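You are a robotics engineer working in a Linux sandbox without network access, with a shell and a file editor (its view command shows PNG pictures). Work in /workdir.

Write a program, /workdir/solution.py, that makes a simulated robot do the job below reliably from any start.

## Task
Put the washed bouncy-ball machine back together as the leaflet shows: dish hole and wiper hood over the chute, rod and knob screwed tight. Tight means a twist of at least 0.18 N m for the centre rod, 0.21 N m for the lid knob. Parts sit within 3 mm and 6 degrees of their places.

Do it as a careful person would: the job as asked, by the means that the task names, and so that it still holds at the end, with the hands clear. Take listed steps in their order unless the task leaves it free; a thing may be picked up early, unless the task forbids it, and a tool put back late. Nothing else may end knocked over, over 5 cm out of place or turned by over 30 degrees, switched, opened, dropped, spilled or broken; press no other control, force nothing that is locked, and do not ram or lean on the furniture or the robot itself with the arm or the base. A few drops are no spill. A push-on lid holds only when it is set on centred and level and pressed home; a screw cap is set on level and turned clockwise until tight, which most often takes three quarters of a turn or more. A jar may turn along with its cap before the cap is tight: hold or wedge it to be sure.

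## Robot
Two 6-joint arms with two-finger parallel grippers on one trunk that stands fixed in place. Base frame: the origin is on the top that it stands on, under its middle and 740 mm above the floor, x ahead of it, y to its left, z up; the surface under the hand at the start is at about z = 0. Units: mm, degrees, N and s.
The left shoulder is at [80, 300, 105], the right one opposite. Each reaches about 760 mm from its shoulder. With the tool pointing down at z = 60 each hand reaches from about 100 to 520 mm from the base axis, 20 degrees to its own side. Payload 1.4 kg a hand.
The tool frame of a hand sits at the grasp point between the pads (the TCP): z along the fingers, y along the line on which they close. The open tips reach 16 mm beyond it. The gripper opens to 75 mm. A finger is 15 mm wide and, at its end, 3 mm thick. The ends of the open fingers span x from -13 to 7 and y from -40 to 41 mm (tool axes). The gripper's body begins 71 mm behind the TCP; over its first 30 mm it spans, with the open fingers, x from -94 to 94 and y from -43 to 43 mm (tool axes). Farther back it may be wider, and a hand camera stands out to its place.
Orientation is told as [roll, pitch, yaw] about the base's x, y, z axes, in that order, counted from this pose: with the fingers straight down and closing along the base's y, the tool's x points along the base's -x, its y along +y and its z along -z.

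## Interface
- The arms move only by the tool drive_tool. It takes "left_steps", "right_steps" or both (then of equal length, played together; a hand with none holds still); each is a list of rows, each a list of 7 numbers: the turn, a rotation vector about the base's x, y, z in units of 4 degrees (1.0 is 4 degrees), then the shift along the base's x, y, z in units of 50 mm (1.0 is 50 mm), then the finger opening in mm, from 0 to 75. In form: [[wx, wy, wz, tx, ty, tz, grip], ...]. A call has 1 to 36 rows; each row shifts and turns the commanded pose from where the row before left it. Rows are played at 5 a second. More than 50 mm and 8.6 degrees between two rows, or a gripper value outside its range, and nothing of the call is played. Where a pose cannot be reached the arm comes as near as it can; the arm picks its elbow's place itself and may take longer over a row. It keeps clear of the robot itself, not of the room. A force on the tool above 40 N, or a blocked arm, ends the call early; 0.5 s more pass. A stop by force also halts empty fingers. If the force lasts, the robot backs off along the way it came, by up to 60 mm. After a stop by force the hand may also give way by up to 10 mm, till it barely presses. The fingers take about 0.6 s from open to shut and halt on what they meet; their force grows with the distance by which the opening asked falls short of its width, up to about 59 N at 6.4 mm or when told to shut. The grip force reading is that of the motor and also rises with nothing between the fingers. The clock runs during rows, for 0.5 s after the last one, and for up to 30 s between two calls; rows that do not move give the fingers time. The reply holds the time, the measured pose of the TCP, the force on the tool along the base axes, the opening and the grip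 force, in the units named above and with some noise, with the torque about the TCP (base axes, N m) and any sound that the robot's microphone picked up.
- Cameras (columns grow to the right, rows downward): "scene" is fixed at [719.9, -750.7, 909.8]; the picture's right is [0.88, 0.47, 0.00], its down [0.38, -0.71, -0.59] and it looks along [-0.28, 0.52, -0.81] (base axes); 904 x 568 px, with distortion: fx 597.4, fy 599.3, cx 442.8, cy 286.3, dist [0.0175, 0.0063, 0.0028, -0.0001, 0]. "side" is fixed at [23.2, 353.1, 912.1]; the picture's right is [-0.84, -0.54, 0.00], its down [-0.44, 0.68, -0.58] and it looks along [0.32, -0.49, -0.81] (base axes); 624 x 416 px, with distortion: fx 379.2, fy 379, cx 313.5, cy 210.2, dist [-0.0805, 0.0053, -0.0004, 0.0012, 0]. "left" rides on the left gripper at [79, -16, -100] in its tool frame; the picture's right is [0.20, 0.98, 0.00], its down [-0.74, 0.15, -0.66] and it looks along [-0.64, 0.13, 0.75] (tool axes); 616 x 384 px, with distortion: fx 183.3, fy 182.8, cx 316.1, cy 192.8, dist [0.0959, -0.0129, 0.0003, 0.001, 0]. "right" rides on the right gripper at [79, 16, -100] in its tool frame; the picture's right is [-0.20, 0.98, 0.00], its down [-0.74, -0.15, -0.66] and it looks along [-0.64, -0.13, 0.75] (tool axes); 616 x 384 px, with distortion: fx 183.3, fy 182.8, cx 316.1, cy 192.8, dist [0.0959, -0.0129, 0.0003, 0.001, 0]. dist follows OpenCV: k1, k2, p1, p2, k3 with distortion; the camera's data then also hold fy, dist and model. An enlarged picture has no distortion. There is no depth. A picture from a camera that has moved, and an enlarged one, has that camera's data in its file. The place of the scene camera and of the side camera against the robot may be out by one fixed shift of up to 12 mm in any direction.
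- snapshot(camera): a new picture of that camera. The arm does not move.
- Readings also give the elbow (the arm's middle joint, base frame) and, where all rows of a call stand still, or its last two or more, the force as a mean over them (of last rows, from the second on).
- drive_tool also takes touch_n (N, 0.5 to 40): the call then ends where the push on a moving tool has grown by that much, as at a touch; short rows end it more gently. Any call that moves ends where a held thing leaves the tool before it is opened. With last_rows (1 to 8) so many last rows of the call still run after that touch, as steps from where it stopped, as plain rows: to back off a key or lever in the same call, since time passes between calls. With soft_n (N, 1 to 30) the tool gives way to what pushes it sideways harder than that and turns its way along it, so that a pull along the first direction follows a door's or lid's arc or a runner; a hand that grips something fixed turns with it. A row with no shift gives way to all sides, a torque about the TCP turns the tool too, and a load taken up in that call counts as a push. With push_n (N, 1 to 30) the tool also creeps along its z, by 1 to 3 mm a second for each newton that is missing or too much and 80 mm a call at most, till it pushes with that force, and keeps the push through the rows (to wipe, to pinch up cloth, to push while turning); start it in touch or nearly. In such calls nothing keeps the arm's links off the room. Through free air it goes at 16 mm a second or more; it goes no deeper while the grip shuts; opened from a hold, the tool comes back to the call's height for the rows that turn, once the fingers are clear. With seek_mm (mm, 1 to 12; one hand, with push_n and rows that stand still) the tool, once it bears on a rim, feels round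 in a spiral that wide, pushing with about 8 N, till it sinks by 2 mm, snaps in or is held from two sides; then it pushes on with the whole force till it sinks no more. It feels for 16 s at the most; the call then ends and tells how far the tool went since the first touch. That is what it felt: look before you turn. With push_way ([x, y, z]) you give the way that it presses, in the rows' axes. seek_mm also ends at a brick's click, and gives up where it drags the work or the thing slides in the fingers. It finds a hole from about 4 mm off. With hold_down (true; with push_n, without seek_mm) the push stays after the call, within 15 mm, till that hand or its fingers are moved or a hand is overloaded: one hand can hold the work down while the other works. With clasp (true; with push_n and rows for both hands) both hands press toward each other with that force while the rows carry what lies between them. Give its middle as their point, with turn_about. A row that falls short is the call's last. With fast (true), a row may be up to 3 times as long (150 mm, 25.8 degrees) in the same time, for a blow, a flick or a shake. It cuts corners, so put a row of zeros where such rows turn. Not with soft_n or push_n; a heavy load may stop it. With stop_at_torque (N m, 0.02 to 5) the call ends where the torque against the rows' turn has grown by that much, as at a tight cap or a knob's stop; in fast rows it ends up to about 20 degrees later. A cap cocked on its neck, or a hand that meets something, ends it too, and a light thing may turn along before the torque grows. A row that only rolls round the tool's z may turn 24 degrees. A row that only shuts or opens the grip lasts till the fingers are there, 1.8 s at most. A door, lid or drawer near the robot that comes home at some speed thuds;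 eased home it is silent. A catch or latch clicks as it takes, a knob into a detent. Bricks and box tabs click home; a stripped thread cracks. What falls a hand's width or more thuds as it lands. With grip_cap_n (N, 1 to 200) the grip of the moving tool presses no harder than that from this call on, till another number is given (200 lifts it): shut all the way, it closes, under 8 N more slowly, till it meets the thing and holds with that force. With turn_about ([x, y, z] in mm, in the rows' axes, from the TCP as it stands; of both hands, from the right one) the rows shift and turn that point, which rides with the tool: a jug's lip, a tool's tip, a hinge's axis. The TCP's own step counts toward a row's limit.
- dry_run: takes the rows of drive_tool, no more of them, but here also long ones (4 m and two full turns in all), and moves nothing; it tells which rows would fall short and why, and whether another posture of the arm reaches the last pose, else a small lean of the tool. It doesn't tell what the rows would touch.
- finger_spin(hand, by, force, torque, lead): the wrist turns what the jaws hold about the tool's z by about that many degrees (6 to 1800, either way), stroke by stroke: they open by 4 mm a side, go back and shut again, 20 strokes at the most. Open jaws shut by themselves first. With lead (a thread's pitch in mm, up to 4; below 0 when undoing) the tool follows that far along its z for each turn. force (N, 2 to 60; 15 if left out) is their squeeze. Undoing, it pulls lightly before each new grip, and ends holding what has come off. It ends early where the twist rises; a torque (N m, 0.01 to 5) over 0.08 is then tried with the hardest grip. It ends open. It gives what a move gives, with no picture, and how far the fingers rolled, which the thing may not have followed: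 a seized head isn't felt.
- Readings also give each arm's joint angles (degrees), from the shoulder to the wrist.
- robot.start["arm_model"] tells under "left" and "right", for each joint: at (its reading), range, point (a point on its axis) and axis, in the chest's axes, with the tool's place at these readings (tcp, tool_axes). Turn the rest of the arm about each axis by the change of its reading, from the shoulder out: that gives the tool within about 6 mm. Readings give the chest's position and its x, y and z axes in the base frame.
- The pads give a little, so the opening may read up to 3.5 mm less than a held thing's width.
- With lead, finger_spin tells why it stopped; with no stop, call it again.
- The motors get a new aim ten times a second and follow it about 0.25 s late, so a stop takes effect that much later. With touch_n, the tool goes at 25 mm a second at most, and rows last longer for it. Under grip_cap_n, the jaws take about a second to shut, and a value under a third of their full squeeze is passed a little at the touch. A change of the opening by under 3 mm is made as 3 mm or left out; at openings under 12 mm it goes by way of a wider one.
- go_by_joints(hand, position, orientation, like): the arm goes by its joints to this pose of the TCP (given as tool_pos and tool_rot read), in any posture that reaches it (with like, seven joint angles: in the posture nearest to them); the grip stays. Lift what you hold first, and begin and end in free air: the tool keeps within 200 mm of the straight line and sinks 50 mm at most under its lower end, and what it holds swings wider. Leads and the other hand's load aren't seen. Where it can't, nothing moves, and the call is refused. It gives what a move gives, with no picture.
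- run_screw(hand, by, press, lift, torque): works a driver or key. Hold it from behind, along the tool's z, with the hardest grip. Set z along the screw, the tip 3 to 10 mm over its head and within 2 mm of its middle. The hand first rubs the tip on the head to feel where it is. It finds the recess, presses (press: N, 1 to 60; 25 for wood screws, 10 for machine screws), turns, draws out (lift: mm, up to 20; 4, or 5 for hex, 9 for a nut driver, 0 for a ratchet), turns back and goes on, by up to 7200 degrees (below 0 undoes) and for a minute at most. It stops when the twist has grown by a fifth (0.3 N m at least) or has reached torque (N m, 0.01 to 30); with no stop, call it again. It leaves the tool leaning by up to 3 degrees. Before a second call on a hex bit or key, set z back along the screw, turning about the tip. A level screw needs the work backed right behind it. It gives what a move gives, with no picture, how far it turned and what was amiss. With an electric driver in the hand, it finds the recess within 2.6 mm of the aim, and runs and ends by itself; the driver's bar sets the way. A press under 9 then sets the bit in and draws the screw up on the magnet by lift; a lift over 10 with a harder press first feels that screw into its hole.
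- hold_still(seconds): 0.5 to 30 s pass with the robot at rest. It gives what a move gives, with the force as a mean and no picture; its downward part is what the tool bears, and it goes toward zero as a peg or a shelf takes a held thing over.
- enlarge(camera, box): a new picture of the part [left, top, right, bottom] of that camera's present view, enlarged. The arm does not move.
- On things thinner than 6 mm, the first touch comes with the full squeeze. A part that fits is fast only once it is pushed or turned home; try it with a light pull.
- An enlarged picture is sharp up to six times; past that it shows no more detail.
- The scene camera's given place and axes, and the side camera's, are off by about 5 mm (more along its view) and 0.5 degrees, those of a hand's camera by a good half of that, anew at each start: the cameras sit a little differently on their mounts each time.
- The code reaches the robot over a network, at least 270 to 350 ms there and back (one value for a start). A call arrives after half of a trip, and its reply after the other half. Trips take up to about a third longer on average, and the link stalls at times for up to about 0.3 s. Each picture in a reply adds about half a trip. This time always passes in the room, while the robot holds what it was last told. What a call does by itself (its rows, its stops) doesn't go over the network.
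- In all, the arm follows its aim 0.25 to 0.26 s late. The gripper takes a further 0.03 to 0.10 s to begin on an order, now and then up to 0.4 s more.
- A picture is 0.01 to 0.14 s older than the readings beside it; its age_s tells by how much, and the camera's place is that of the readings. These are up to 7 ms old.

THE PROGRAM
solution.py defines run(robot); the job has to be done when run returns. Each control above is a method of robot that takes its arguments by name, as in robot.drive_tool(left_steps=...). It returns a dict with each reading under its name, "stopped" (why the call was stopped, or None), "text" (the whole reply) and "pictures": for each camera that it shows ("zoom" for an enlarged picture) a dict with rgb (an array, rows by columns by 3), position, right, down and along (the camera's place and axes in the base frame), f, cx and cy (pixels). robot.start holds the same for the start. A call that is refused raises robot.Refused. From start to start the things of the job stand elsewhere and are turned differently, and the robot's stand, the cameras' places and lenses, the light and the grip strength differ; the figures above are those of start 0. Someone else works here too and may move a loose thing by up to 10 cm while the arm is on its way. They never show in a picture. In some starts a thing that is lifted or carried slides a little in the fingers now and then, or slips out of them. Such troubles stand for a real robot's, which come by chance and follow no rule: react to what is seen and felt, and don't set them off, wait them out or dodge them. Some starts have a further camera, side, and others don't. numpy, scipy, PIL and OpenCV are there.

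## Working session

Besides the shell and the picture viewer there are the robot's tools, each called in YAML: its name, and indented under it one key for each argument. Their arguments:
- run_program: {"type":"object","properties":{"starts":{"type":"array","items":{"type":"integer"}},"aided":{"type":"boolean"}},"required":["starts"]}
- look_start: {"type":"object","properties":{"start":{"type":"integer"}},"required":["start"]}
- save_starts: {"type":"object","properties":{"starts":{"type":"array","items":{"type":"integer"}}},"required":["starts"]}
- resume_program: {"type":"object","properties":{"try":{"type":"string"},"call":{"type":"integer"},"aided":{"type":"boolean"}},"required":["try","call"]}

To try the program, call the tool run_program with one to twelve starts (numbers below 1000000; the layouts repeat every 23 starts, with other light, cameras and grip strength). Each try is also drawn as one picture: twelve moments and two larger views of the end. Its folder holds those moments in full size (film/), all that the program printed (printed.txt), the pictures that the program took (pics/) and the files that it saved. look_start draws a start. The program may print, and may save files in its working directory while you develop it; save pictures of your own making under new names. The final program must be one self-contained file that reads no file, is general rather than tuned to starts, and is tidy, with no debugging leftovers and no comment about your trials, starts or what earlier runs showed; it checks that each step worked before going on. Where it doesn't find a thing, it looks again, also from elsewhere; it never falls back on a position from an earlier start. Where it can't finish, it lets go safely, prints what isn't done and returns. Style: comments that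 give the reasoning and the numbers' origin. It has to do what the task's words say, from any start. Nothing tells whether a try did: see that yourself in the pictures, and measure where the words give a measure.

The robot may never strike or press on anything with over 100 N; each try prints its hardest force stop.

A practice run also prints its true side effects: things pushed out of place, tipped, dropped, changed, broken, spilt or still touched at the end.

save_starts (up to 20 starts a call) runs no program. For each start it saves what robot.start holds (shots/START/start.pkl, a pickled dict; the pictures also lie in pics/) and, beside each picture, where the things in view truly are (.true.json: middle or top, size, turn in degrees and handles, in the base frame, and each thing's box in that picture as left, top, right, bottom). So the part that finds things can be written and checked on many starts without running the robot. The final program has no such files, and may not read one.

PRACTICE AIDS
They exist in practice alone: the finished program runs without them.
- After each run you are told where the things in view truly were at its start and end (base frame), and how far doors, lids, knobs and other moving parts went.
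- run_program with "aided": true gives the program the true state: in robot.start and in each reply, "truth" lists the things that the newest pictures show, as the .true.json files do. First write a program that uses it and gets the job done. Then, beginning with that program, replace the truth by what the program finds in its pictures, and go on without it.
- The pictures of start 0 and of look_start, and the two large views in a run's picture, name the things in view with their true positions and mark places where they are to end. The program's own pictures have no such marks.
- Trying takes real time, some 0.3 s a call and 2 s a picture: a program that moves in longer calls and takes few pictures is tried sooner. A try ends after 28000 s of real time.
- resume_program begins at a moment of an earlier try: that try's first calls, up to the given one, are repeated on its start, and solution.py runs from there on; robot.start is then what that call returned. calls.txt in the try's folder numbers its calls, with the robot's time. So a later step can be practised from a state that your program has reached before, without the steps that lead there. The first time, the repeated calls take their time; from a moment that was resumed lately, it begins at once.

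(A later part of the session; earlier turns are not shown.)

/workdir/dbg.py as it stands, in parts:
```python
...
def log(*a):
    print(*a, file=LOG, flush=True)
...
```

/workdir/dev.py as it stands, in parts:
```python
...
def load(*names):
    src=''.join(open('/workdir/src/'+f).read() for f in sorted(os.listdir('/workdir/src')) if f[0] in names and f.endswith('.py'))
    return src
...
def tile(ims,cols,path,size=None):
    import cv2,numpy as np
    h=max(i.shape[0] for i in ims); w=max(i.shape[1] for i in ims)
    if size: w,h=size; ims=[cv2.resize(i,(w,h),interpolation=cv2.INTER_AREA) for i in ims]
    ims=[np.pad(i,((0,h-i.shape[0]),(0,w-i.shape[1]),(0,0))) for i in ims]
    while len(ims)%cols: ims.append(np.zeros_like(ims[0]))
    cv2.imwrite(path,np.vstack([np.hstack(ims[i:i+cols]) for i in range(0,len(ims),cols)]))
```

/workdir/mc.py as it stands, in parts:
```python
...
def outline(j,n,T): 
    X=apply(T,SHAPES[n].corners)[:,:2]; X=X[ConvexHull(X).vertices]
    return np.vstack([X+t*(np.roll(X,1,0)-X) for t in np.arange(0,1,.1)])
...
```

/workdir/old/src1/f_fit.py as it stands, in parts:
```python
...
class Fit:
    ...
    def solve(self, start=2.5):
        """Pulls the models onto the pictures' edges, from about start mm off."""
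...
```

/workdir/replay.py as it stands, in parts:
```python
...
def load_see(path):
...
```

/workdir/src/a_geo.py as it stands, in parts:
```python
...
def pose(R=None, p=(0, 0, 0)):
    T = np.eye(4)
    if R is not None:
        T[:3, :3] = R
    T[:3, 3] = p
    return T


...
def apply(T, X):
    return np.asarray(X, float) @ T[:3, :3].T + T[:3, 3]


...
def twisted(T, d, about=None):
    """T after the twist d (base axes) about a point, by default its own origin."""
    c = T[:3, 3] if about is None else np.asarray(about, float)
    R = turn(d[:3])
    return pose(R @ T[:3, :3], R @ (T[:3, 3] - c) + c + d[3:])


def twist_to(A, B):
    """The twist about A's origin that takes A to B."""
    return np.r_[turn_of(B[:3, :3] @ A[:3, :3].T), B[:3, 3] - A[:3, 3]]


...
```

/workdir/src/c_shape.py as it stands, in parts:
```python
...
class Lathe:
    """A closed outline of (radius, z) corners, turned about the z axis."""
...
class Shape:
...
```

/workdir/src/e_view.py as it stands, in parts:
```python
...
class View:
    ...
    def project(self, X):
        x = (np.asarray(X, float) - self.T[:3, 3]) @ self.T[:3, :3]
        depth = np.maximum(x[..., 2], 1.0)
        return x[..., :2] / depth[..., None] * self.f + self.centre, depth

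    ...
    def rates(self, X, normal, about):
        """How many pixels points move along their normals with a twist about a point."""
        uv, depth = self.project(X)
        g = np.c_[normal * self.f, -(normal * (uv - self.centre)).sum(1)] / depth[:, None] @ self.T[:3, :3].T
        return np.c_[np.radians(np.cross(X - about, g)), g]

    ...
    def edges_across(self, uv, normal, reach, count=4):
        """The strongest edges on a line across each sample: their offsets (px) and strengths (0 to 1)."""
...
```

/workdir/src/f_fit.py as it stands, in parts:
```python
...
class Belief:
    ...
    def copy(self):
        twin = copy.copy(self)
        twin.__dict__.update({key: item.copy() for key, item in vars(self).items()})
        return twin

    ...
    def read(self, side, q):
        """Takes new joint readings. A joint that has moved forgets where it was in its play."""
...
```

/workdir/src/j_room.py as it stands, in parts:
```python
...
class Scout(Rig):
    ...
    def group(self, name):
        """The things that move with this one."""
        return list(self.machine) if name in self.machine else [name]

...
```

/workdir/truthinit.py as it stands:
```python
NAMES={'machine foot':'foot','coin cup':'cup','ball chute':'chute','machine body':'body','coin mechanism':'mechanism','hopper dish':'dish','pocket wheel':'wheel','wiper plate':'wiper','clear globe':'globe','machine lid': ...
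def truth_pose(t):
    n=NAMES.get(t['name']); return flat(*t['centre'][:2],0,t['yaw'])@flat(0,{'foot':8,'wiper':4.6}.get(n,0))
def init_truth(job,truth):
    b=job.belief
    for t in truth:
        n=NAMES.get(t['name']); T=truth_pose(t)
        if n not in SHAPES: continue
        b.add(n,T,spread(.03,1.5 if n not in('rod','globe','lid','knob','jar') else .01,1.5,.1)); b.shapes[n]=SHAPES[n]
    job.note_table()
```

```bash
cd /workdir; sed -n 1066,1215p runs/025_start114/log.txt | cut -c1-230
```

```text
  #894 t2190 driv l n3  [310.2, 198.8, 260.0] F [0.9, -1.2, 1.5] M [0.03, 0.03, 0.0] w 35.2  
  #895 t2192 driv l n3  [310.7, 198.2, 256.7] F [0.0, -1.1, 0.4] M [0.0, 0.02, 0.03] w 35.2  
  #896 t2193 driv l n3  [310.3, 198.6, 252.5] F [0.4, -0.8, 0.4] M [0.07, 0.11, 0.0] w 35.2  
  #897 t2195 driv l n3  [310.7, 197.5, 253.1] F [0.1, 0.8, 1.9] M [0.04, 0.12, -0.03] w 35.2  
>> sway #897 lid   
  #898 t2201 driv l n28  [311.2, 199.0, 252.1] F [0.9, -0.2, 0.8] M [0.02, -0.18, 0.01] w 35.2  
 see #899 left 1.1s lid 0.77/414; foot 0.00/0; dish 0.80/27; rod 0.71/57; glob 0.69/52 TRUE [0.2 1.1 0. ] yaw 0 tilt 0 (#899) BELIEF [-0.2 -0.   0.1  0.1  0.2  0.1]
<< insert [ 0.12 -0.26  0.06  0.01  0.15  0.1 ]
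   lid TRUE [0.2 1.1 0. ] yaw 0 tilt 0 (#899)
>> release #899 lid
  #900 t2205 driv l n4  [310.9, 197.7, 252.8] F [1.4, 1.2, 0.0] M [0.05, 0.11, -0.07] w 35.2  
  #901 t2206 driv l n3  [311.0, 198.1, 252.5] F [1.1, -0.3, 0.1] M [0.05, 0.07, 0.01] w 43.2  
  #902 t2209 driv l n10  [312.0, 197.3, 292.8] F [-1.4, 2.0, -3.4] M [-0.03, -0.02, -0.02] w 43.2  
  #903 t2212 driv l n6  [311.6, 197.0, 294.5] F [-1.4, -0.2, -0.9] M [-0.01, -0.05, 0.0] w 43.2  
 see #904 left 0.4s foot 0.00/0 err[4.  5.1 0. ] yaw-0.3 tilt0.4/0.0; rod 0.70/38; lid 0.90/414 
   lid TRUE [-0.8  1.   0. ] yaw 0 tilt 0 (#904)
== state 0904 at call 904
>> next_leg #904
<< next_leg <<run_path>.Leg object at 0x7fed14988370>
== LEG #904 knob left g 8 lean 44 low 7 w 31.4 cost 2.0 seat 0s
>> pick #904 knob
>> approach #904 left  knob
  #905 t2222 driv l n36  [648.4, 301.1, 78.8] F [4.7, -1.0, 0.7] M [-0.01, 0.08, 0.06] w 49.0  
  #906 t2224 driv l n9  [626.0, 217.2, 58.6] F [7.9, 2.2, 0.9] M [-0.02, 0.07, -0.02] w 49.0  
 see #907 left 0.3s knob 0.64/160 err[ 0.5 -1.5 -0.5] yaw-5.2 tilt0.2/0.0 
 see #908 left 0.2s  
  #909 t2229 driv l n12  [549.8, 220.4, 58.5] F [-5.9, -0.8, 0.2] M [-0.03, -0.03, 0.0] w 49.0  
 see #910 left 0.3s knob 0.75/158 err[ 1.8 -0.7 -0.6] yaw6.3 tilt0.2/0.0 
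  #911 t2233 driv l n11  [549.1, 230.3, 57.7] F [-0.2, -0.5, 0.2] M [-0.02, 0.04, 0.0] w 49.0  
 see #912 left 0.3s knob 0.75/161 err[ 2.3 -0.1 -0.7] yaw5.9 tilt0.2/0.0 
  #913 t2237 driv l n11  [550.1, 230.9, 56.3] F [0.5, 0.1, 0.8] M [0.03, 0.03, -0.01] w 49.0  
 see #914 left 0.3s knob 0.73/161 err[ 2.5 -0.  -0.8] yaw6.0 tilt0.2/0.0 
  #915 t2241 driv l n11  [551.8, 231.4, 23.2] F [1.7, -0.3, 1.0] M [0.01, 0.03, 0.01] w 49.0  
 see #916 left 0.2s knob 0.75/147 err[ 2.7  0.  -0.8] yaw5.9 tilt0.2/0.0 
  #917 t2245 driv l n10  [548.4, 229.9, 15.4] F [2.1, 0.6, 0.1] M [0.03, 0.04, 0.0] w 49.0  
 see #918 left 0.4s knob 0.74/136 err[ 2.8  0.  -0.8] yaw5.9 tilt0.2/0.0 
  #919 t2249 driv l n11  [551.7, 229.7, 23.6] F [0.0, 0.4, -0.5] M [0.02, 0.03, -0.03] w 49.0  
 see #920 left 0.2s knob 0.75/148 err[ 2.9 -0.  -0.8] yaw5.6 tilt0.2/0.0 
  #921 t2253 driv l n9  [550.2, 227.4, 19.5] F [0.2, 0.3, 0.5] M [0.0, 0.0, 0.01] w 49.0  
 see #922 left 0.3s knob!! 0.42/136 err[ 2.9 -0.  -0.8] yaw5.6 tilt0.2/0.0 
!! TROUBLE in pick: Trouble('lost sight of the knob')
>> recover #922 knob
  #923 t2257 driv l n10  [548.8, 226.8, 52.1] F [6.0, 1.7, -0.7] M [0.01, -0.02, -0.01] w 49.0  
  #924 t2261 driv l n15  [628.6, 213.4, 72.0] F [1.2, 0.8, 0.7] M [-0.02, 0.03, 0.01] w 49.0  
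 see #925 left 0.3s knob 0.72/158 err[ 2.9  0.4 -0.8] yaw5.4 tilt0.2/0.0 
 see #926 scene 0.9s foot 0.73/179 err[ 3.8  4.2 -0.1] yaw0.0 tilt0.3/0.0; chut 0.83/184; body 0.81/273; mech 0.70/268; dish 0.73/413; whee 0.49/235; wipe 0.65/386; rod 0.74/157; glob 0.45/347; lid 0.91/585 
== state 0926 at call 926
>> next_leg #926
<< next_leg <<run_path>.Leg object at 0x7fed16b40af0>
== LEG #926 knob left g 9 lean 52 low 7 w 31.4 cost 3.3 seat 0s
>> pick #926 knob
>> approach #926 left  knob
  #927 t2266 driv l n6  [667.9, 212.1, 71.5] F [-2.2, -0.2, 0.0] M [0.03, 0.04, 0.0] w 49.0  
  #928 t2274 driv l n36  [649.5, 156.3, 248.9] F [-0.9, 1.2, -2.2] M [-0.04, -0.08, -0.04] w 49.0  
  #929 t2282 driv l n36  [469.9, 234.2, 314.9] F [1.1, -0.4, 1.5] M [-0.01, 0.02, -0.05] w 49.0  
  #930 t2284 driv l n2  [469.8, 234.4, 313.9] F [0.0, -0.5, 0.4] M [0.02, 0.07, -0.07] w 49.0  
 see #931 scene 0.3s knob 0.66/165 err[ 3.4  4.  -0.9] yaw5.4 tilt0.2/0.0 
 see #932 left 0.2s  
  #933 t2289 driv l n13  [547.4, 221.9, 60.1] F [-1.5, -0.6, -0.3] M [0.03, -0.01, 0.05] w 49.0  
 see #934 left 0.3s knob 0.67/164 err[ 3.6  4.2 -1. ] yaw5.5 tilt0.2/0.0 
  #935 t2293 driv l n10  [547.0, 226.0, 56.8] F [-1.5, 0.4, -0.4] M [0.02, -0.03, 0.04] w 49.0  
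 see #936 left 0.2s knob 0.70/164 err[ 3.7  4.3 -1. ] yaw6.8 tilt0.3/0.0 
  #937 t2297 driv l n12  [546.9, 225.9, 16.5] F [0.2, -0.9, 0.2] M [-0.03, 0.02, 0.0] w 49.0  
 see #938 left 0.2s knob 0.56/135 err[ 3.8  4.3 -1.1] yaw6.1 tilt0.3/0.0 
  #939 t2299 driv l n3  [547.1, 226.1, 15.9] F [-1.2, -0.6, 0.9] M [0.02, 0.07, -0.03] w 31.0  
  #940 t2303 driv l n13  [545.5, 227.8, 47.2] F [-0.4, -0.6, -2.4] M [0.01, 0.0, 0.01] w 31.0  
 see #941 left 0.2s knob 0.68/102 err[ 5.6  6.2 -0.8] yaw6.8 tilt1.5/1.0 
>> insert #941 knob
>> approach #941 left  foot
  #942 t2308 driv l n18  [550.7, 229.4, 323.8] F [1.3, -0.1, 0.1] M [-0.02, -0.04, 0.01] w 31.0  
  #943 t2314 driv l n24  [308.7, 203.4, 315.5] F [0.5, -0.3, -1.2] M [0.0, 0.01, 0.04] w 31.0  
 see #944 scene 0.8s foot 0.75/179; chut 0.82/184; body 0.83/273; mech 0.70/264; dish 0.73/413; whee 0.51/233; wipe 0.61/387; rod 0.75/157; glob 0.44/350; lid 0.93/585 TRUE [-4.4 -3.4 41. ] yaw -5 tilt 11 (#944) BELIEF [-4.7 -4.4 
  #945 t2318 driv l n6  [307.4, 200.3, 309.7] F [0.4, -0.4, 1.0] M [-0.01, 0.07, 0.0] w 31.0  
 see #946 left 0.7s knob 0.59/100; foot 0.00/0; rod 0.76/38; lid 0.89/321 TRUE [-1.3 -4.1 36. ] yaw -6 tilt 2 (#946) BELIEF [-1.1 -2.1 35.6  0.2 -1.5  0.3]
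  #947 t2321 driv l n4  [308.9, 198.5, 309.7] F [-0.1, 0.2, 0.8] M [0.02, 0.06, 0.0] w 31.0  
  #948 t2324 driv l n11  [309.0, 198.8, 287.2] F [0.8, 0.5, 0.8] M [0.01, 0.02, 0.02] w 31.0  
 see #949 left 0.6s knob 0.62/102; foot 0.00/0; rod 0.56/33; lid 0.84/302 TRUE [ 0.5 -1.9 14. ] yaw -7 tilt 1 (#949) BELIEF [ 0.5 -0.5 13.3  0.3 -0.4  0. ]
  #950 t2327 driv l n3  [308.7, 198.9, 282.6] F [0.4, -0.7, 0.6] M [-0.05, 0.01, -0.02] w 31.0  
  #951 t2328 driv l n3  [310.2, 199.5, 280.2] F [-0.1, -1.6, 1.4] M [0.07, 0.06, 0.04] w 31.0  
  #952 t2330 driv l n3  [310.6, 198.8, 278.0] F [0.3, -0.3, 0.8] M [-0.04, 0.04, 0.02] w 31.0  
  #953 t2331 driv l n3  [311.5, 199.0, 273.2] F [0.9, -1.6, 1.2] M [0.2, 0.13, 0.02] w 31.0  
>> sway #953 knob   
  #954 t2338 driv l n28  [311.0, 198.4, 273.0] F [2.4, -0.2, 3.3] M [0.05, 0.01, -0.02] w 31.0  
 see #955 left 0.6s knob 0.58/103; foot 0.00/0; lid 0.81/266 TRUE [0.3 0.1 0. ] yaw -7 tilt 0 (#955) BELIEF [ 0.2  2.8 -0.5  0.   1.2  0.3]
  #956 t2342 driv l n12  [309.1, 199.2, 294.1] F [-1.5, -0.1, -2.4] M [-0.01, 0.02, 0.02] w 31.0  
 see #957 left 0.6s knob 0.61/102; foot 0.00/0; rod 0.64/33; lid 0.88/317 TRUE [ 0.5 -1.9 21. ] yaw -7 tilt 1 (#957) BELIEF [ 0.7  0.5 20.  -0.  -2.9 -0.5]
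  #958 t2346 driv l n9  [307.2, 200.1, 286.8] F [0.4, -0.9, 1.0] M [-0.01, 0.04, 0.0] w 31.0  
 see #959 left 0.7s knob 0.61/102; foot 0.00/0; rod 0.69/33; lid 0.57/298 TRUE [-1.3 -4.1 14. ] yaw -7 tilt 4 (#959) BELIEF [-0.7 -2.2 13.9  0.7  0.2  0. ]
  #960 t2350 driv l n10  [309.8, 199.0, 284.0] F [-0.3, -0.9, 0.3] M [0.02, 0.05, 0.01] w 31.0  
 see #961 left 0.8s knob 0.60/102; foot 0.00/0; rod 0.58/33; lid 0.83/280 TRUE [-0.6 -1.  11. ] yaw 7 tilt 4 (#961) BELIEF [-0.1  1.8 10.7  1.9 -0.   0.1]
  #962 t2355 driv l n11  [307.6, 200.3, 285.5] F [0.4, -0.6, 1.2] M [0.03, 0.02, 0.02] w 30.7  
 see #963 left 0.7s knob 0.61/102; foot 0.00/0; rod 0.65/33; lid 0.68/298 TRUE [-1.4 -3.1 13. ] yaw 6 tilt 4 (#963) BELIEF [-0.5 -0.7 12.3  1.6  0.2 -0.1]
  #964 t2359 driv l n10  [308.1, 200.6, 287.7] F [0.0, -1.4, 0.1] M [0.01, 0.03, 0.05] w 30.7  
 see #965 left 0.8s knob 0.59/102; foot 0.00/0; rod 0.68/33; lid 0.61/301 TRUE [-1.4 -3.1 15. ] yaw 4 tilt 4 (#965) BELIEF [-0.5 -0.4 14.2  1.6  0.1  0.1]
  #966 t2362 driv l n3  [308.6, 200.9, 281.5] F [0.3, 0.3, 0.9] M [-0.01, 0.04, -0.02] w 30.7  
  #967 t2364 driv l n3  [308.6, 200.4, 280.5] F [0.9, 0.0, 2.1] M [0.05, 0.11, -0.01] w 30.7  
  #968 t2365 driv l n3  [308.7, 200.6, 280.2] F [0.0, 0.1, 1.8] M [0.01, 0.09, -0.02] w 30.7  
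>> sway #968 knob   
  #969 t2372 driv l n28  [307.3, 200.0, 280.4] F [-0.9, -1.1, 0.3] M [-0.02, -0.05, 0.06] w 30.7  
  #970 t2375 driv l n10  [309.3, 199.9, 293.9] F [-0.1, -0.7, -1.0] M [-0.01, -0.05, -0.02] w 30.7  
 see #971 left 0.8s knob 0.60/102; foot 0.00/0; rod 0.68/33; lid 0.46/318 TRUE [-1.5 -2.1 21. ] yaw 3 tilt 4 (#971) BELIEF [-1.1 -0.5 21.2  2.2 -0.1  0.1]
  #972 t2379 driv l n9  [309.6, 198.3, 286.0] F [0.3, -0.3, -0.3] M [0.03, -0.02, 0.04] w 30.7  
 see #973 left 0.6s knob 0.59/103; foot 0.00/0; rod 0.56/33; lid 0.81/287 TRUE [ 0.4 -0.9 13. ] yaw 1 tilt 4 (#973) BELIEF [ 1.3  0.9 12.7  1.7 -0.3 -0. ]
  #974 t2383 driv l n10  [308.2, 200.5, 286.0] F [1.4, -0.8, 0.9] M [0.01, 0.03, 0.0] w 30.7  
 see #975 left 0.7s knob 0.64/101; foot 0.00/0; rod 0.56/33; lid 0.84/302 TRUE [-1.4 -3.1 13. ] yaw -1 tilt 4 (#975) BELIEF [-0.6 -0.4 12.9  0.4  0.3  0. ]
  #976 t2386 driv l n3  [308.0, 199.7, 282.2] F [-0.3, -0.3, 0.4] M [0.0, -0.02, 0.02] w 30.7  
  #977 t2388 driv l n3  [308.1, 199.7, 280.3] F [-0.2, -0.7, 1.1] M [0.0, 0.02, 0.03] w 30.7  
  #978 t2389 driv l n3  [310.0, 199.2, 277.2] F [0.6, -0.1, 0.6] M [0.0, 0.05, 0.03] w 30.7  
  #979 t2391 driv l n3  [311.6, 198.8, 272.7] F [0.1, -0.7, 0.7] M [-0.03, -0.03, 0.04] w 30.7  
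>> sway #979 knob   
  #980 t2397 driv l n28  [311.1, 198.3, 272.5] F [1.6, -0.7, 1.4] M [-0.08, -0.12, 0.09] w 30.7  
 see #981 left 0.6s knob 0.63/111; foot 0.00/0; lid 0.76/193 TRUE [0.3 0.1 0. ] yaw -1 tilt 0 (#981) BELIEF [ 0.3  3.6 -0.1 -0.3  1.6  0.2]
  #982 t2402 driv l n12  [308.9, 199.3, 293.8] F [-0.1, 0.2, -2.0] M [-0.02, -0.03, 0.0] w 30.7  
 see #983 left 0.9s knob 0.61/102; foot 0.00/0; rod 0.64/33; lid 0.89/319 TRUE [-0.5 -2.  21. ] yaw -1 tilt 0 (#983) BELIEF [-0.   1.1 20.4  0.2 -2.3  0.8]
  #984 t2406 driv l n9  [307.1, 199.8, 285.4] F [-0.3, -0.2, 1.3] M [0.03, 0.03, 0.0] w 30.7  
 see #985 left 0.8s knob 0.63/102; foot 0.00/0; rod 0.55/33; lid 0.82/298 TRUE [-0.3 -4.  13. ] yaw -1 tilt 2 (#985) BELIEF [ 0.2 -0.1 12.4  0.5 -0.7 -0. ]
  #986 t2410 driv l n10  [305.5, 200.5, 286.5] F [0.2, -1.3, 0.7] M [-0.03, 0.03, -0.01] w 30.7  
 see #987 left 0.8s knob 0.66/102; foot 0.00/0; rod 0.52/33; lid 0.81/300 TRUE [-1.3 -5.1 14. ] yaw -1 tilt 3 (#987) BELIEF [-0.1 -2.2 13.7  1.8  0.1 -0.5]
  #988 t2415 driv l n10  [307.4, 200.9, 285.6] F [0.7, -0.3, 1.0] M [0.03, 0.01, 0.0] w 30.7  
 see #989 left 0.9s knob 0.59/102; foot 0.00/0; rod 0.57/33; lid 0.83/300 TRUE [-1.3 -4.1 13. ] yaw -3 tilt 3 (#989) BELIEF [-0.6 -0.3 13.   1.2 -0.3  0.1]
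  #990 t2418 driv l n3  [307.4, 199.6, 282.1] F [-0.2, -1.1, 0.2] M [0.02, 0.02, 0.03] w 30.7  
  #991 t2419 driv l n3  [308.1, 199.9, 280.3] F [0.0, -1.7, 1.6] M [0.02, 0.08, 0.04] w 30.7  
  #992 t2421 driv l n3  [309.7, 199.3, 278.6] F [-1.2, -1.4, 0.8] M [0.01, 0.08, 0.02] w 30.7  
>> sway #992 knob   
  #993 t2427 driv l n28  [310.6, 199.6, 275.3] F [1.1, -1.7, -0.7] M [-0.03, -0.12, 0.07] w 30.7  
  #994 t2429 driv l n3  [310.5, 199.4, 275.1] F [1.2, -1.5, -0.5] M [0.0, -0.02, 0.03] w 30.7  
  #995 t2430 driv l n3  [310.8, 198.9, 274.1] F [0.2, 0.2, 0.4] M [-0.02, -0.02, 0.05] w 30.7  
>> sway #995 knob   
  #996 t2437 driv l n28  [311.0, 198.8, 272.2] F [2.5, -2.1, 0.4] M [0.01, 0.02, 0.08] w 30.7  
 see #997 left 1.0s knob 0.88/25; foot!! 0.00/0; rod!! 0.40/31; lid!! 0.40/290 TRUE [0.3 0.1 0. ] yaw -5 tilt 0 (#997) BELIEF [  0.4  -3.3 -23.    0.1  -7.4  -0.3]
!! TROUBLE in insert: Trouble('lost sight of the machine')
>> recover #997 knob
  #998 t2443 driv l n15  [311.5, 199.0, 329.1] F [0.0, -0.4, -2.9] M [-0.01, 0.02, 0.02] w 30.7  
 see #999 left 0.5s knob 0.59/131 err[ 9.4  1.8 -0.6] yaw4.0 tilt1.1/3.0 
 see #1000 scene 1.2s foot 0.25/182; chut!! 0.29/178; body 0.36/227; mech!! 0.39/222; dish 0.56/408; whee!! 0.41/232; wipe!! 0.33/383; rod 0.78/154; glob 0.43/343; lid 0.92/588 TRUE [-0.7 -0.  57. ] yaw -4 tilt 3 (#1000) BELIEF [ 
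== state 1000 at call 1000
>> next_leg #1000
<< next_leg <<run_path>.Leg object at 0x7fed16b41ef0>
== LEG #1000 knob left g 9 lean 52 low 7 w 31.4 cost 3.6 seat 0s
>> insert #1000 knob
>> approach #1000 left  foot
  #1001 t2448 driv l n8  [230.5, 231.2, 310.0] F [0.7, -0.4, 0.3] M [0.0, -0.03, -0.02] w 30.7  
 see #1002 left 0.9s foot 0.00/0; dish 0.56/190; whee!! 0.39/232; wipe!! 0.26/147; rod 0.65/157; glob 0.47/373; lid 0.91/519 TRUE [-26.5 -83.6  36. ] yaw -5 tilt 5 (#1002) BELIEF [ -3.1 -85.   35.2  -0.3  -8.9   0.3]
  #1003 t2452 driv l n8  [307.6, 200.6, 305.9] F [0.2, 0.2, 0.0] M [-0.03, 0.02, 0.05] w 30.7  
 see #1004 left 0.8s knob 0.61/103; foot 0.00/0; rod 0.67/34; lid 0.87/318 TRUE [-1.3 -4.1 33. ] yaw -4 tilt 3 (#1004) BELIEF [-0.   0.7 33.1  0.  -0.2 -0.7]
  #1005 t2456 driv l n4  [306.9, 201.0, 307.0] F [-0.2, 0.0, -2.8] M [-0.02, -0.01, -0.04] w 30.7  
  #1006 t2459 driv l n11  [306.2, 201.3, 286.7] F [0.9, -0.2, 0.6] M [0.01, 0.06, -0.02] w 30.7  
 see #1007 left 0.8s knob 0.64/104; foot 0.00/0; rod 0.45/33; lid 0.80/308 TRUE [-3.3 -5.3 14. ] yaw -4 tilt 4 (#1007) BELIEF [-1.2 -0.9 13.9  0.4 -0.   0.2]
  #1008 t2463 driv l n10  [305.4, 199.8, 287.0] F [1.0, -0.2, 1.1] M [0.07, 0.01, 0.0] w 30.7  
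 see #1009 left 0.7s knob 0.66/103; foot 0.00/0; rod 0.52/33; lid 0.81/302 TRUE [-1.2 -6.1 14. ] yaw -5 tilt 3 (#1009) BELIEF [ 1.  -1.  14.1 -0.2 -0.   0.4]
```

```bash
cd /workdir; cat sheet2.py; python3 sheet2.py 2 025_114:922,946,955,957,959,981
```

```text
import sys,dev,cv2
# usage: python3 sheet2.py cols run:n,n,n ...
ims=[]
for a in sys.argv[2:]:
    r,ns=a.split(':')
    for n in ns.split(','):
        im=cv2.imread('/workdir/runs/%s/o/%04d.jpg'%(r.replace('_','_start'),int(n))); im=cv2.resize(im,(616,384)); cv2.putText(im,r+' '+n,(4,16),0,.55,(255,255,255),2); ims.append(im)
dev.tile(ims,int(sys.argv[1]),'/workdir/view/a.png')
```

View /workdir/view/a.png

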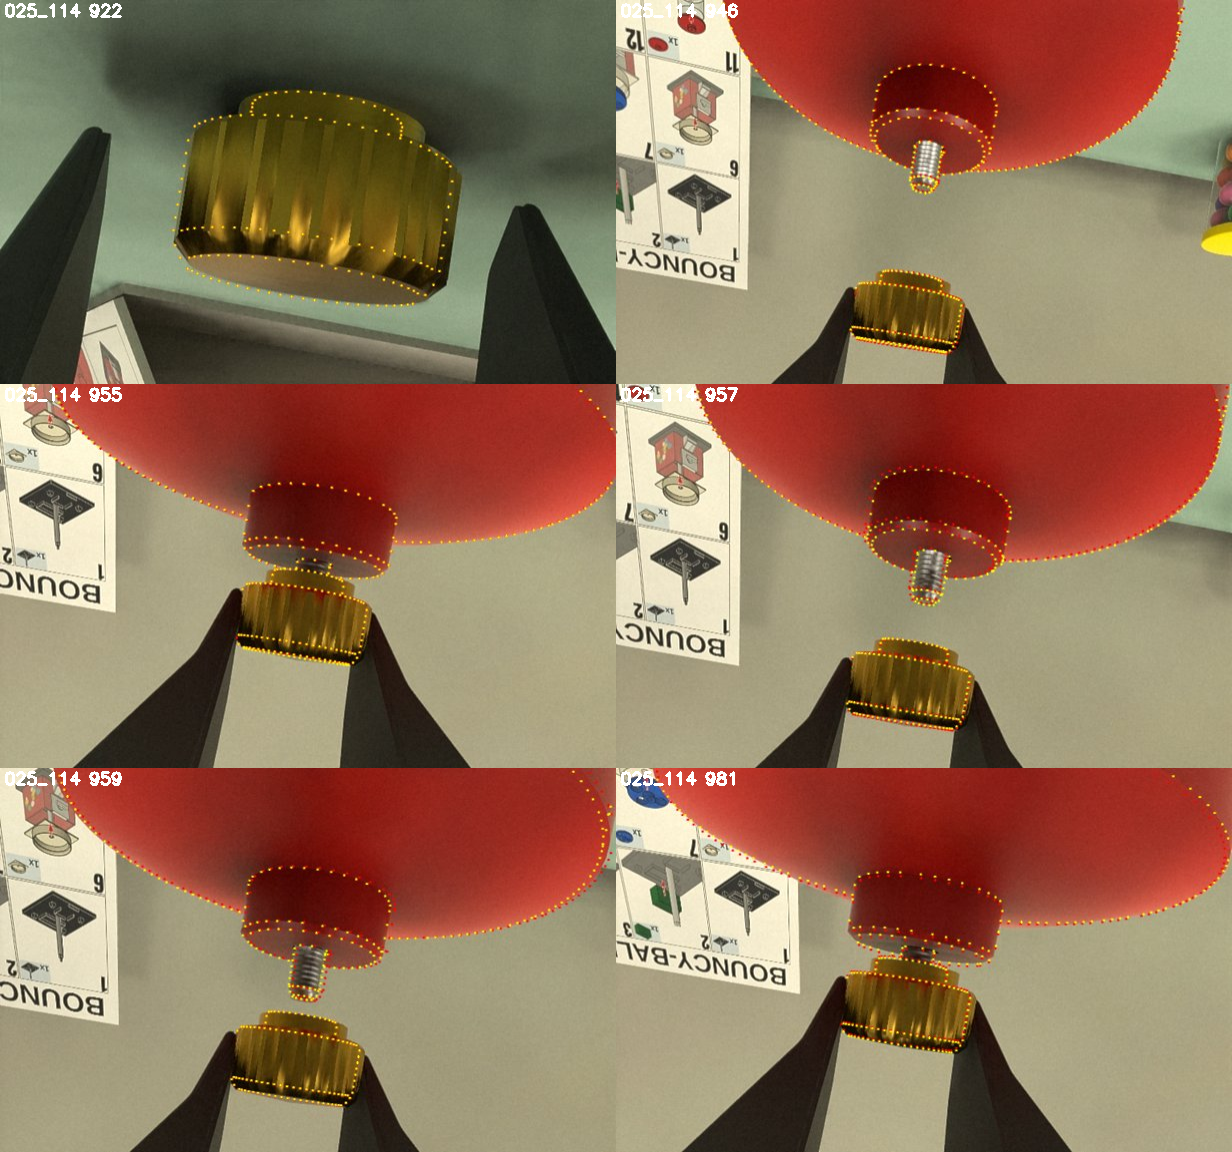

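```bash
cd /workdir; cat replay.py; cat dev.py | head -60; cat st.py; ls *.py; python3 - <<'E'
import json
d=json.load(open('shots/0/pics/000_scene.true.json')) if __import__('os').path.exists('shots/0/pics/000_scene.true.json') else None
import glob
print(glob.glob('shots/0/*')+glob.glob('shots/0/pics/*'))
if d:
    for t in (d if isinstance(d,list) else d.get('things',d)): print(t)
E
```

```text
"""Offline: redo saved `see` calls.  from replay import *"""
import dev,pickle,glob,time,os,sys
exec(dev.load(*'abcdefghijklmnop')); exec(open('/workdir/truthinit.py').read())
_s=open('/workdir/dbg.py').read(); exec(_s[_s.index('class _P('):_s.index('def load_state')])
np.set_printoptions(precision=2,suppress=True,linewidth=200)
def load_see(path):
    b,views,names,truth=undumb(pickle.load(open(path,'rb')))
    b.shapes={n:SHAPES.get(n,s) for n,s in b.shapes.items()}
    for s in SIDES:
        w=b.shapes[s].high[1]*2-60; b.shapes[s]=make_fingers(round(w))
    out=[]
    for d in views:
        v=object.__new__(View); v.__dict__.update(d); v.fields={}
        v.smooth=cv2.GaussianBlur(v.rgb.astype(np.float32)+25,(0,0),0.9); out.append(v)
    return b,out,names,truth
def overlay(v,beliefs,names):
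    im=v.rgb[...,::-1].copy()
    for b,col in zip(beliefs,((0,0,255),(0,255,255),(255,255,0))):
        for n in names:
            pts,_=b.outline(v,n,300)
            for u in v.project(apply(b.pose(n),pts))[0]: cv2.circle(im,(int(u[0]*16),int(u[1]*16)),9,col,-1,cv2.LINE_AA,4)
    return im
import glob,pickle,json,sys,os
def load(*names):
    src=''.join(open('/workdir/src/'+f).read() for f in sorted(os.listdir('/workdir/src')) if f[0] in names and f.endswith('.py'))
    return src
def draw(view,items,scale=1,crop=None,gain=1.0):
    import cv2,numpy as np
    im=np.clip(view.rgb[...,::-1]*float(gain),0,255).astype(np.uint8)
    if scale!=1: im=cv2.resize(im,None,fx=scale,fy=scale,interpolation=cv2.INTER_CUBIC)
    for X,col in items:
        uv,_=view.project(X)
        for u in (uv+0.5)*scale-0.5:
            if abs(u).max()<5000: cv2.circle(im,(int(u[0]*16),int(u[1]*16)),10,col,-1,cv2.LINE_AA,4)
    return im
def tile(ims,cols,path,size=None):
    import cv2,numpy as np
    h=max(i.shape[0] for i in ims); w=max(i.shape[1] for i in ims)
    if size: w,h=size; ims=[cv2.resize(i,(w,h),interpolation=cv2.INTER_AREA) for i in ims]
    ims=[np.pad(i,((0,h-i.shape[0]),(0,w-i.shape[1]),(0,0))) for i in ims]
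    while len(ims)%cols: ims.append(np.zeros_like(ims[0]))
    cv2.imwrite(path,np.vstack([np.hstack(ims[i:i+cols]) for i in range(0,len(ims),cols)]))
exec(open('replay.py').read()); exec(_s[_s.index('def load_state'):_s.index('LAGS = []')])
_p=open('pt.py').read(); exec(_p[_p.index('def desc'):_p.index('def show')])
np.set_printoptions(precision=1,suppress=True,linewidth=200)
def state(run,k=-1):
    fs=sorted(glob.glob('runs/%s/state_*.pkl'%run)); f=fs[k] if k<20 else 'runs/%s/state_%04d.pkl'%(run,k)
    j=load_state(None,f); j.truth=pickle.load(open(f,'rb'))[1]
    for s in SIDES: j.belief.shapes[s]=make_fingers(40)
    return j
def top(j,path='view/a.png',extra=()):
    im=np.full((900,1500,3),255,np.uint8); px=lambda X:np.int32(np.c_[750-X[:,1],750-X[:,0]])
    def draw(sh,T,col,lab=''):
        X=apply(T,sh.corners); cv2.polylines(im,[cv2.convexHull(px(X))],True,col,1)
        if lab: cv2.putText(im,lab,tuple(px(T[None,:3,3])[0]),0,.4,col)
    for n,(sh,T,p) in {**FIXTURES,**j.things()}.items(): draw(sh,T,(0,0,0),n[:4])
    F=j.belief.pose('foot'); cv2.line(im,*map(tuple,px(apply(F,np.array([[0,0,0],[0,-85,0.]])))),(0,0,255),2)
    draw(j.table if hasattr(j.table,'corners') else Shape([j.table]),np.eye(4),(0,160,0))
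    for T in extra: draw(SHAPES['foot'],T,(255,120,0))
    cv2.imwrite(path,im); return im
armdata.py
armfit.py
armmodel.py
armmodel2.py
calib0.py
data0.py
dbg.py
dev.py
dims.py
ed.py
findtest.py
fingerfit.py
mc.py
mk.py
mock.py
plantest.py
prog_aided.py
prog_dry.py
prog_fr.py
prog_full.py
prog_head.py
prog_r.py
prog_screw.py
prog_x.py
pt.py
replay.py
sheet.py
sheet2.py
solution.py
st.py
sv.py
tlog.py
truthinit.py
turns.py
['shots/0/start.pkl', 'shots/0/pics', 'shots/0/pics/000_scene.png', 'shots/0/pics/000_left.json', 'shots/0/pics/000_left.png', 'shots/0/pics/000_side.true.json', 'shots/0/pics/000_scene.json', 'shots/0/pics/000_scene.true.json', 'shots/0/pics/000_right.true.json', 'shots/0/pics/000_right.png', 'shots/0/pics/000_left.true.json', 'shots/0/pics/000_side.json', 'shots/0/pics/000_right.json', 'shots/0/pics/000_side.png']
{'name': 'machine foot', 'centre': [286.0, -188.0, 82.0], 'size': [140.0, 156.0, 164.0], 'yaw': -118.0, 'tilt': 0, 'foot_top_z': [0.0, 164.0], 'box': [327, 220, 401, 316]}
{'name': 'coin cup', 'centre': [470.0, -169.0, 18.0], 'size': [56.0, 28.0, 36.0], 'yaw': 143.0, 'tilt': 0, 'foot_top_z': [0.0, 36.0], 'box': [457, 293, 483, 316]}
{'name': 'ball chute', 'centre': [107.0, 50.0, 17.0], 'size': [38.0, 64.0, 33.0], 'yaw': 13.0, 'tilt': 0, 'foot_top_z': [0.0, 33.0], 'box': [357, 143, 379, 162]}
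{'name': 'machine body', 'centre': [481.0, 120.0, 50.0], 'size': [112.0, 112.0, 100.0], 'yaw': 76.0, 'tilt': 0, 'foot_top_z': [0.0, 100.0], 'box': [498, 142, 582, 232]}
{'name': 'coin mechanism', 'centre': [367.0, -2.0, 27.0], 'size': [62.0, 40.0, 54.0], 'yaw': 115.0, 'tilt': 0, 'foot_top_z': [0.0, 54.0], 'box': [450, 193, 471, 233]}
{'name': 'hopper dish', 'centre': [238.0, 179.0, 19.0], 'size': [124.0, 124.0, 38.0], 'yaw': 71.0, 'tilt': 0, 'foot_top_z': [0.0, 38.0], 'box': [407, 119, 485, 174]}
{'name': 'pocket wheel', 'centre': [403.0, -331.0, 12.0], 'size': [102.0, 102.0, 24.0], 'yaw': -37.0, 'tilt': 0, 'foot_top_z': [0.0, 25.0], 'box': [362, 325, 422, 381]}
{'name': 'wiper plate', 'centre': [510.0, -249.0, 12.0], 'size': [44.0, 89.0, 23.0], 'yaw': -28.0, 'tilt': 0, 'foot_top_z': [0.0, 23.0], 'box': [443, 325, 492, 364]}
{'name': 'clear globe', 'centre': [682.0, -430.0, 50.0], 'size': [114.0, 114.0, 100.0], 'yaw': -133.0, 'tilt': 0, 'foot_top_z': [0.0, 100.0], 'box': [479, 418, 566, 521]}
{'name': 'machine lid', 'centre': [516.0, -527.0, 16.0], 'size': [123.0, 123.0, 32.0], 'yaw': -61.0, 'tilt': 0, 'foot_top_z': [0.0, 32.0], 'box': [347, 445, 431, 530]}
{'name': 'centre rod', 'centre': [643.0, -337.0, 58.0], 'size': [26.0, 26.0, 115.0], 'yaw': -29.0, 'tilt': 0, 'foot_top_z': [0.0, 115.0], 'box': [509, 384, 528, 427]}
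{'name': 'lid knob', 'centre': [579.0, -350.0, 10.0], 'size': [32.0, 32.0, 20.0], 'yaw': -34.0, 'tilt': 0, 'foot_top_z': [0.0, 20.0], 'box': [469, 395, 489, 416]}
{'name': 'sealed jar of bouncy balls', 'centre': [346.0, 389.0, 61.0], 'size': [94.0, 94.0, 122.0], 'yaw': -45.0, 'tilt': 0, 'foot_top_z': [0.0, 122.0], 'box': [508, 55, 549, 125]}
```

```bash
cd /workdir; cat > /tmp/t.py <<'E'
exec(open('replay.py').read())
import re
ims=[]
for run in ('114','92','103','106','111','99'):
    L=open('runs/025_start%s/log.txt'%run).read()
    ns=[int(m.group(1)) for m in re.finditer(r' see #(\d+) (?:left|right) [\d.]+s knob[!]* [\d.]+/\d+ err',L)]
    n=ns[-3] if run!='114' else 922
    b,vs,names,truth=load_see('runs/025_start%s/v/%04d.pkl'%(run,n))
    v=vs[0]; print(run,n,v.rgb.shape,v.f)
    im=np.clip(255*(v.rgb[::-1,::-1,::-1]/255.)**0.7,0,255).astype(np.uint8)
    ims.append(cv2.resize(im,(740,461)))
dev.tile(ims,2,'view/a.png')
E
python3 - < /tmp/t.py
```

```text
114 922 (385, 616, 3) 1108.3
92 869 (385, 616, 3) 1089.9
103 821 (385, 616, 3) 1119.9
106 822 (385, 616, 3) 1105.1
111 956 (385, 616, 3) 1060.0
99 918 (385, 616, 3) 1050.4
```

View /workdir/view/a.png

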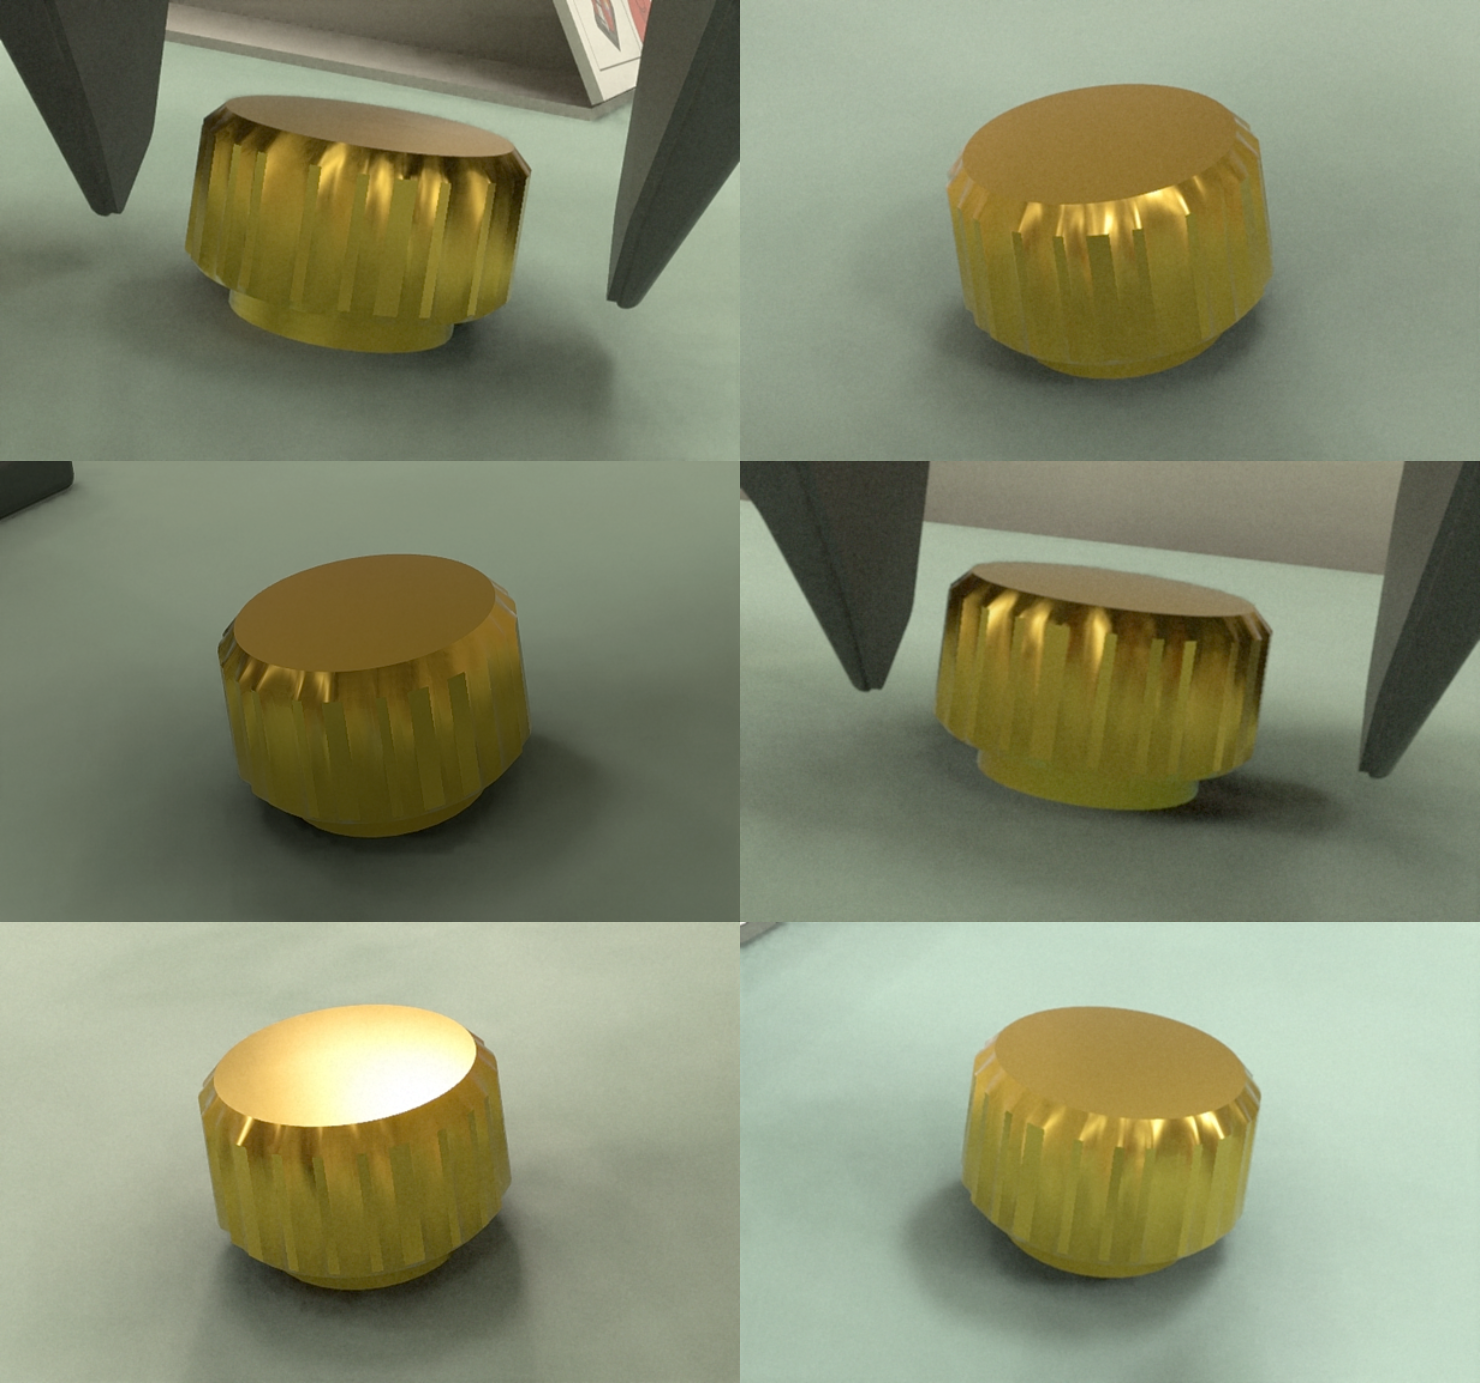

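```bash
cd /workdir; cat > /tmp/t.py <<'E'
exec(open('replay.py').read())
import re
data=[]
for run in ('114','92','103','106','111','99','104','105','113'):
    L=open('runs/025_start%s/log.txt'%run).read()
    ns=[int(m.group(1)) for m in re.finditer(r' see #(\d+) (?:left|right) [\d.]+s knob[!]* [\d.]+/\d+ err',L)]
    for n in ([ns[-3],ns[1]] if run!='114' else [922,938]):
        b,vs,names,truth=load_see('runs/025_start%s/v/%04d.pkl'%(run,n)); data.append((run,n,b,vs[0]))
def shape(p):
    rc,hc,R,h1,h2,rt,rb=p
    return Shape([Lathe([(0,0),(rc,0),(rc,hc),(R,hc),(R,h2),(rt,20),(0,20)])])
def fit(b,v,sh,T,iters=(0.8,0.5,0.3,0.2,0.15,0.12)):
    v.T=b.pose(v.camera)
    for w in iters:
        pts,nrm=v.outline(sh,T); X=apply(T,pts); uv,d=v.project(X); px=v.f/np.median(d)
        off,st=v.edges_across(uv,nrm,int(2*px)+3)
        near=st*np.exp(-.5*(off/max(w*px,.9))**2); tot=near.sum(1); miss=(near*off).sum(1)/(tot+1e-9)
        J=v.rates(X,nrm,T[:3,3]); W=tot/(tot+.15)
        dx=np.linalg.solve((J.T*W)@J+np.diag([3,3,100,.3,.3,.3]),(J.T*W)@miss); T=twisted(T,dx)
    return T,near.max(1).sum(),len(pts)
p=np.array([11,5,15.8,5,17.3,14,0.])
Ts=[fit(b,v,shape(p),b.pose('knob'),(1.5,1.2,1,.8,.5,.3))[0] for _,_,b,v in data]
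def total(p,upd=False):
    sh=shape(p); s=0;c=0
    for i,(_,_,b,v) in enumerate(data):
        T,m,n=fit(b,v,sh,Ts[i],(.3,.2,.15,.12)); s+=m;c+=n
        if upd: Ts[i]=T
    return s/c
print(total(np.array([9,5,15.7,5,17.3,14.1,0])))
best=total(p,True); print(best)
for step in (.4,.2,.1):
    for _ in range(2):
        for k in (0,1,2,4,5):
            for d in (step,-step):
                q=p.copy(); q[k]+=d; s=total(q)
                if s>best: best,p=s,q; total(p,True); break
    print(step,p,best)
ims=[]
for i in (0,1,2,6,8,10):
    _,_,b,v=data[i]; im=np.clip(255*(v.rgb[...,::-1]/255.)**0.7,0,255).astype(np.uint8)
    pts,_=v.outline(shape(p),Ts[i])
    for u in v.project(apply(Ts[i],pts))[0]: cv2.circle(im,(int(u[0]*16),int(u[1]*16)),14,(255,0,0),-1,cv2.LINE_AA,4)
    ims.append(im[::-1,::-1]); print(twist_to(b.pose('knob'),Ts[i]))
dev.tile(ims,2,'view/a.png')
E
time python3 - < /tmp/t.py
```

```text
0.5148952673942399
0.45065599004967494
0.4 [11.8  5.4 16.2  5.  17.7 14.4  0. ] 0.5426089797758562
0.2 [12.   5.6 16.4  5.  17.9 14.4  0. ] 0.589704667435116
0.1 [12.1  5.5 16.4  5.  17.9 14.4  0. ] 0.5942622571070784
[ 0.06 -0.19  0.    1.31 -2.13 -0.62]
[-2.2   2.88  0.03  1.08  2.24 -1.27]
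[ 0.03 -0.1  -0.01  2.7  -0.64 -1.27]
[-0.21 -0.46  0.01  7.41 -1.44 -0.89]
[-4.38  1.54 -0.01 -2.17  2.15 -2.52]
[ 0.17 -0.04 -0.    0.73 -5.62 -2.09]
real	0m12.086s
user	0m12.131s
sys	0m0.108s
```

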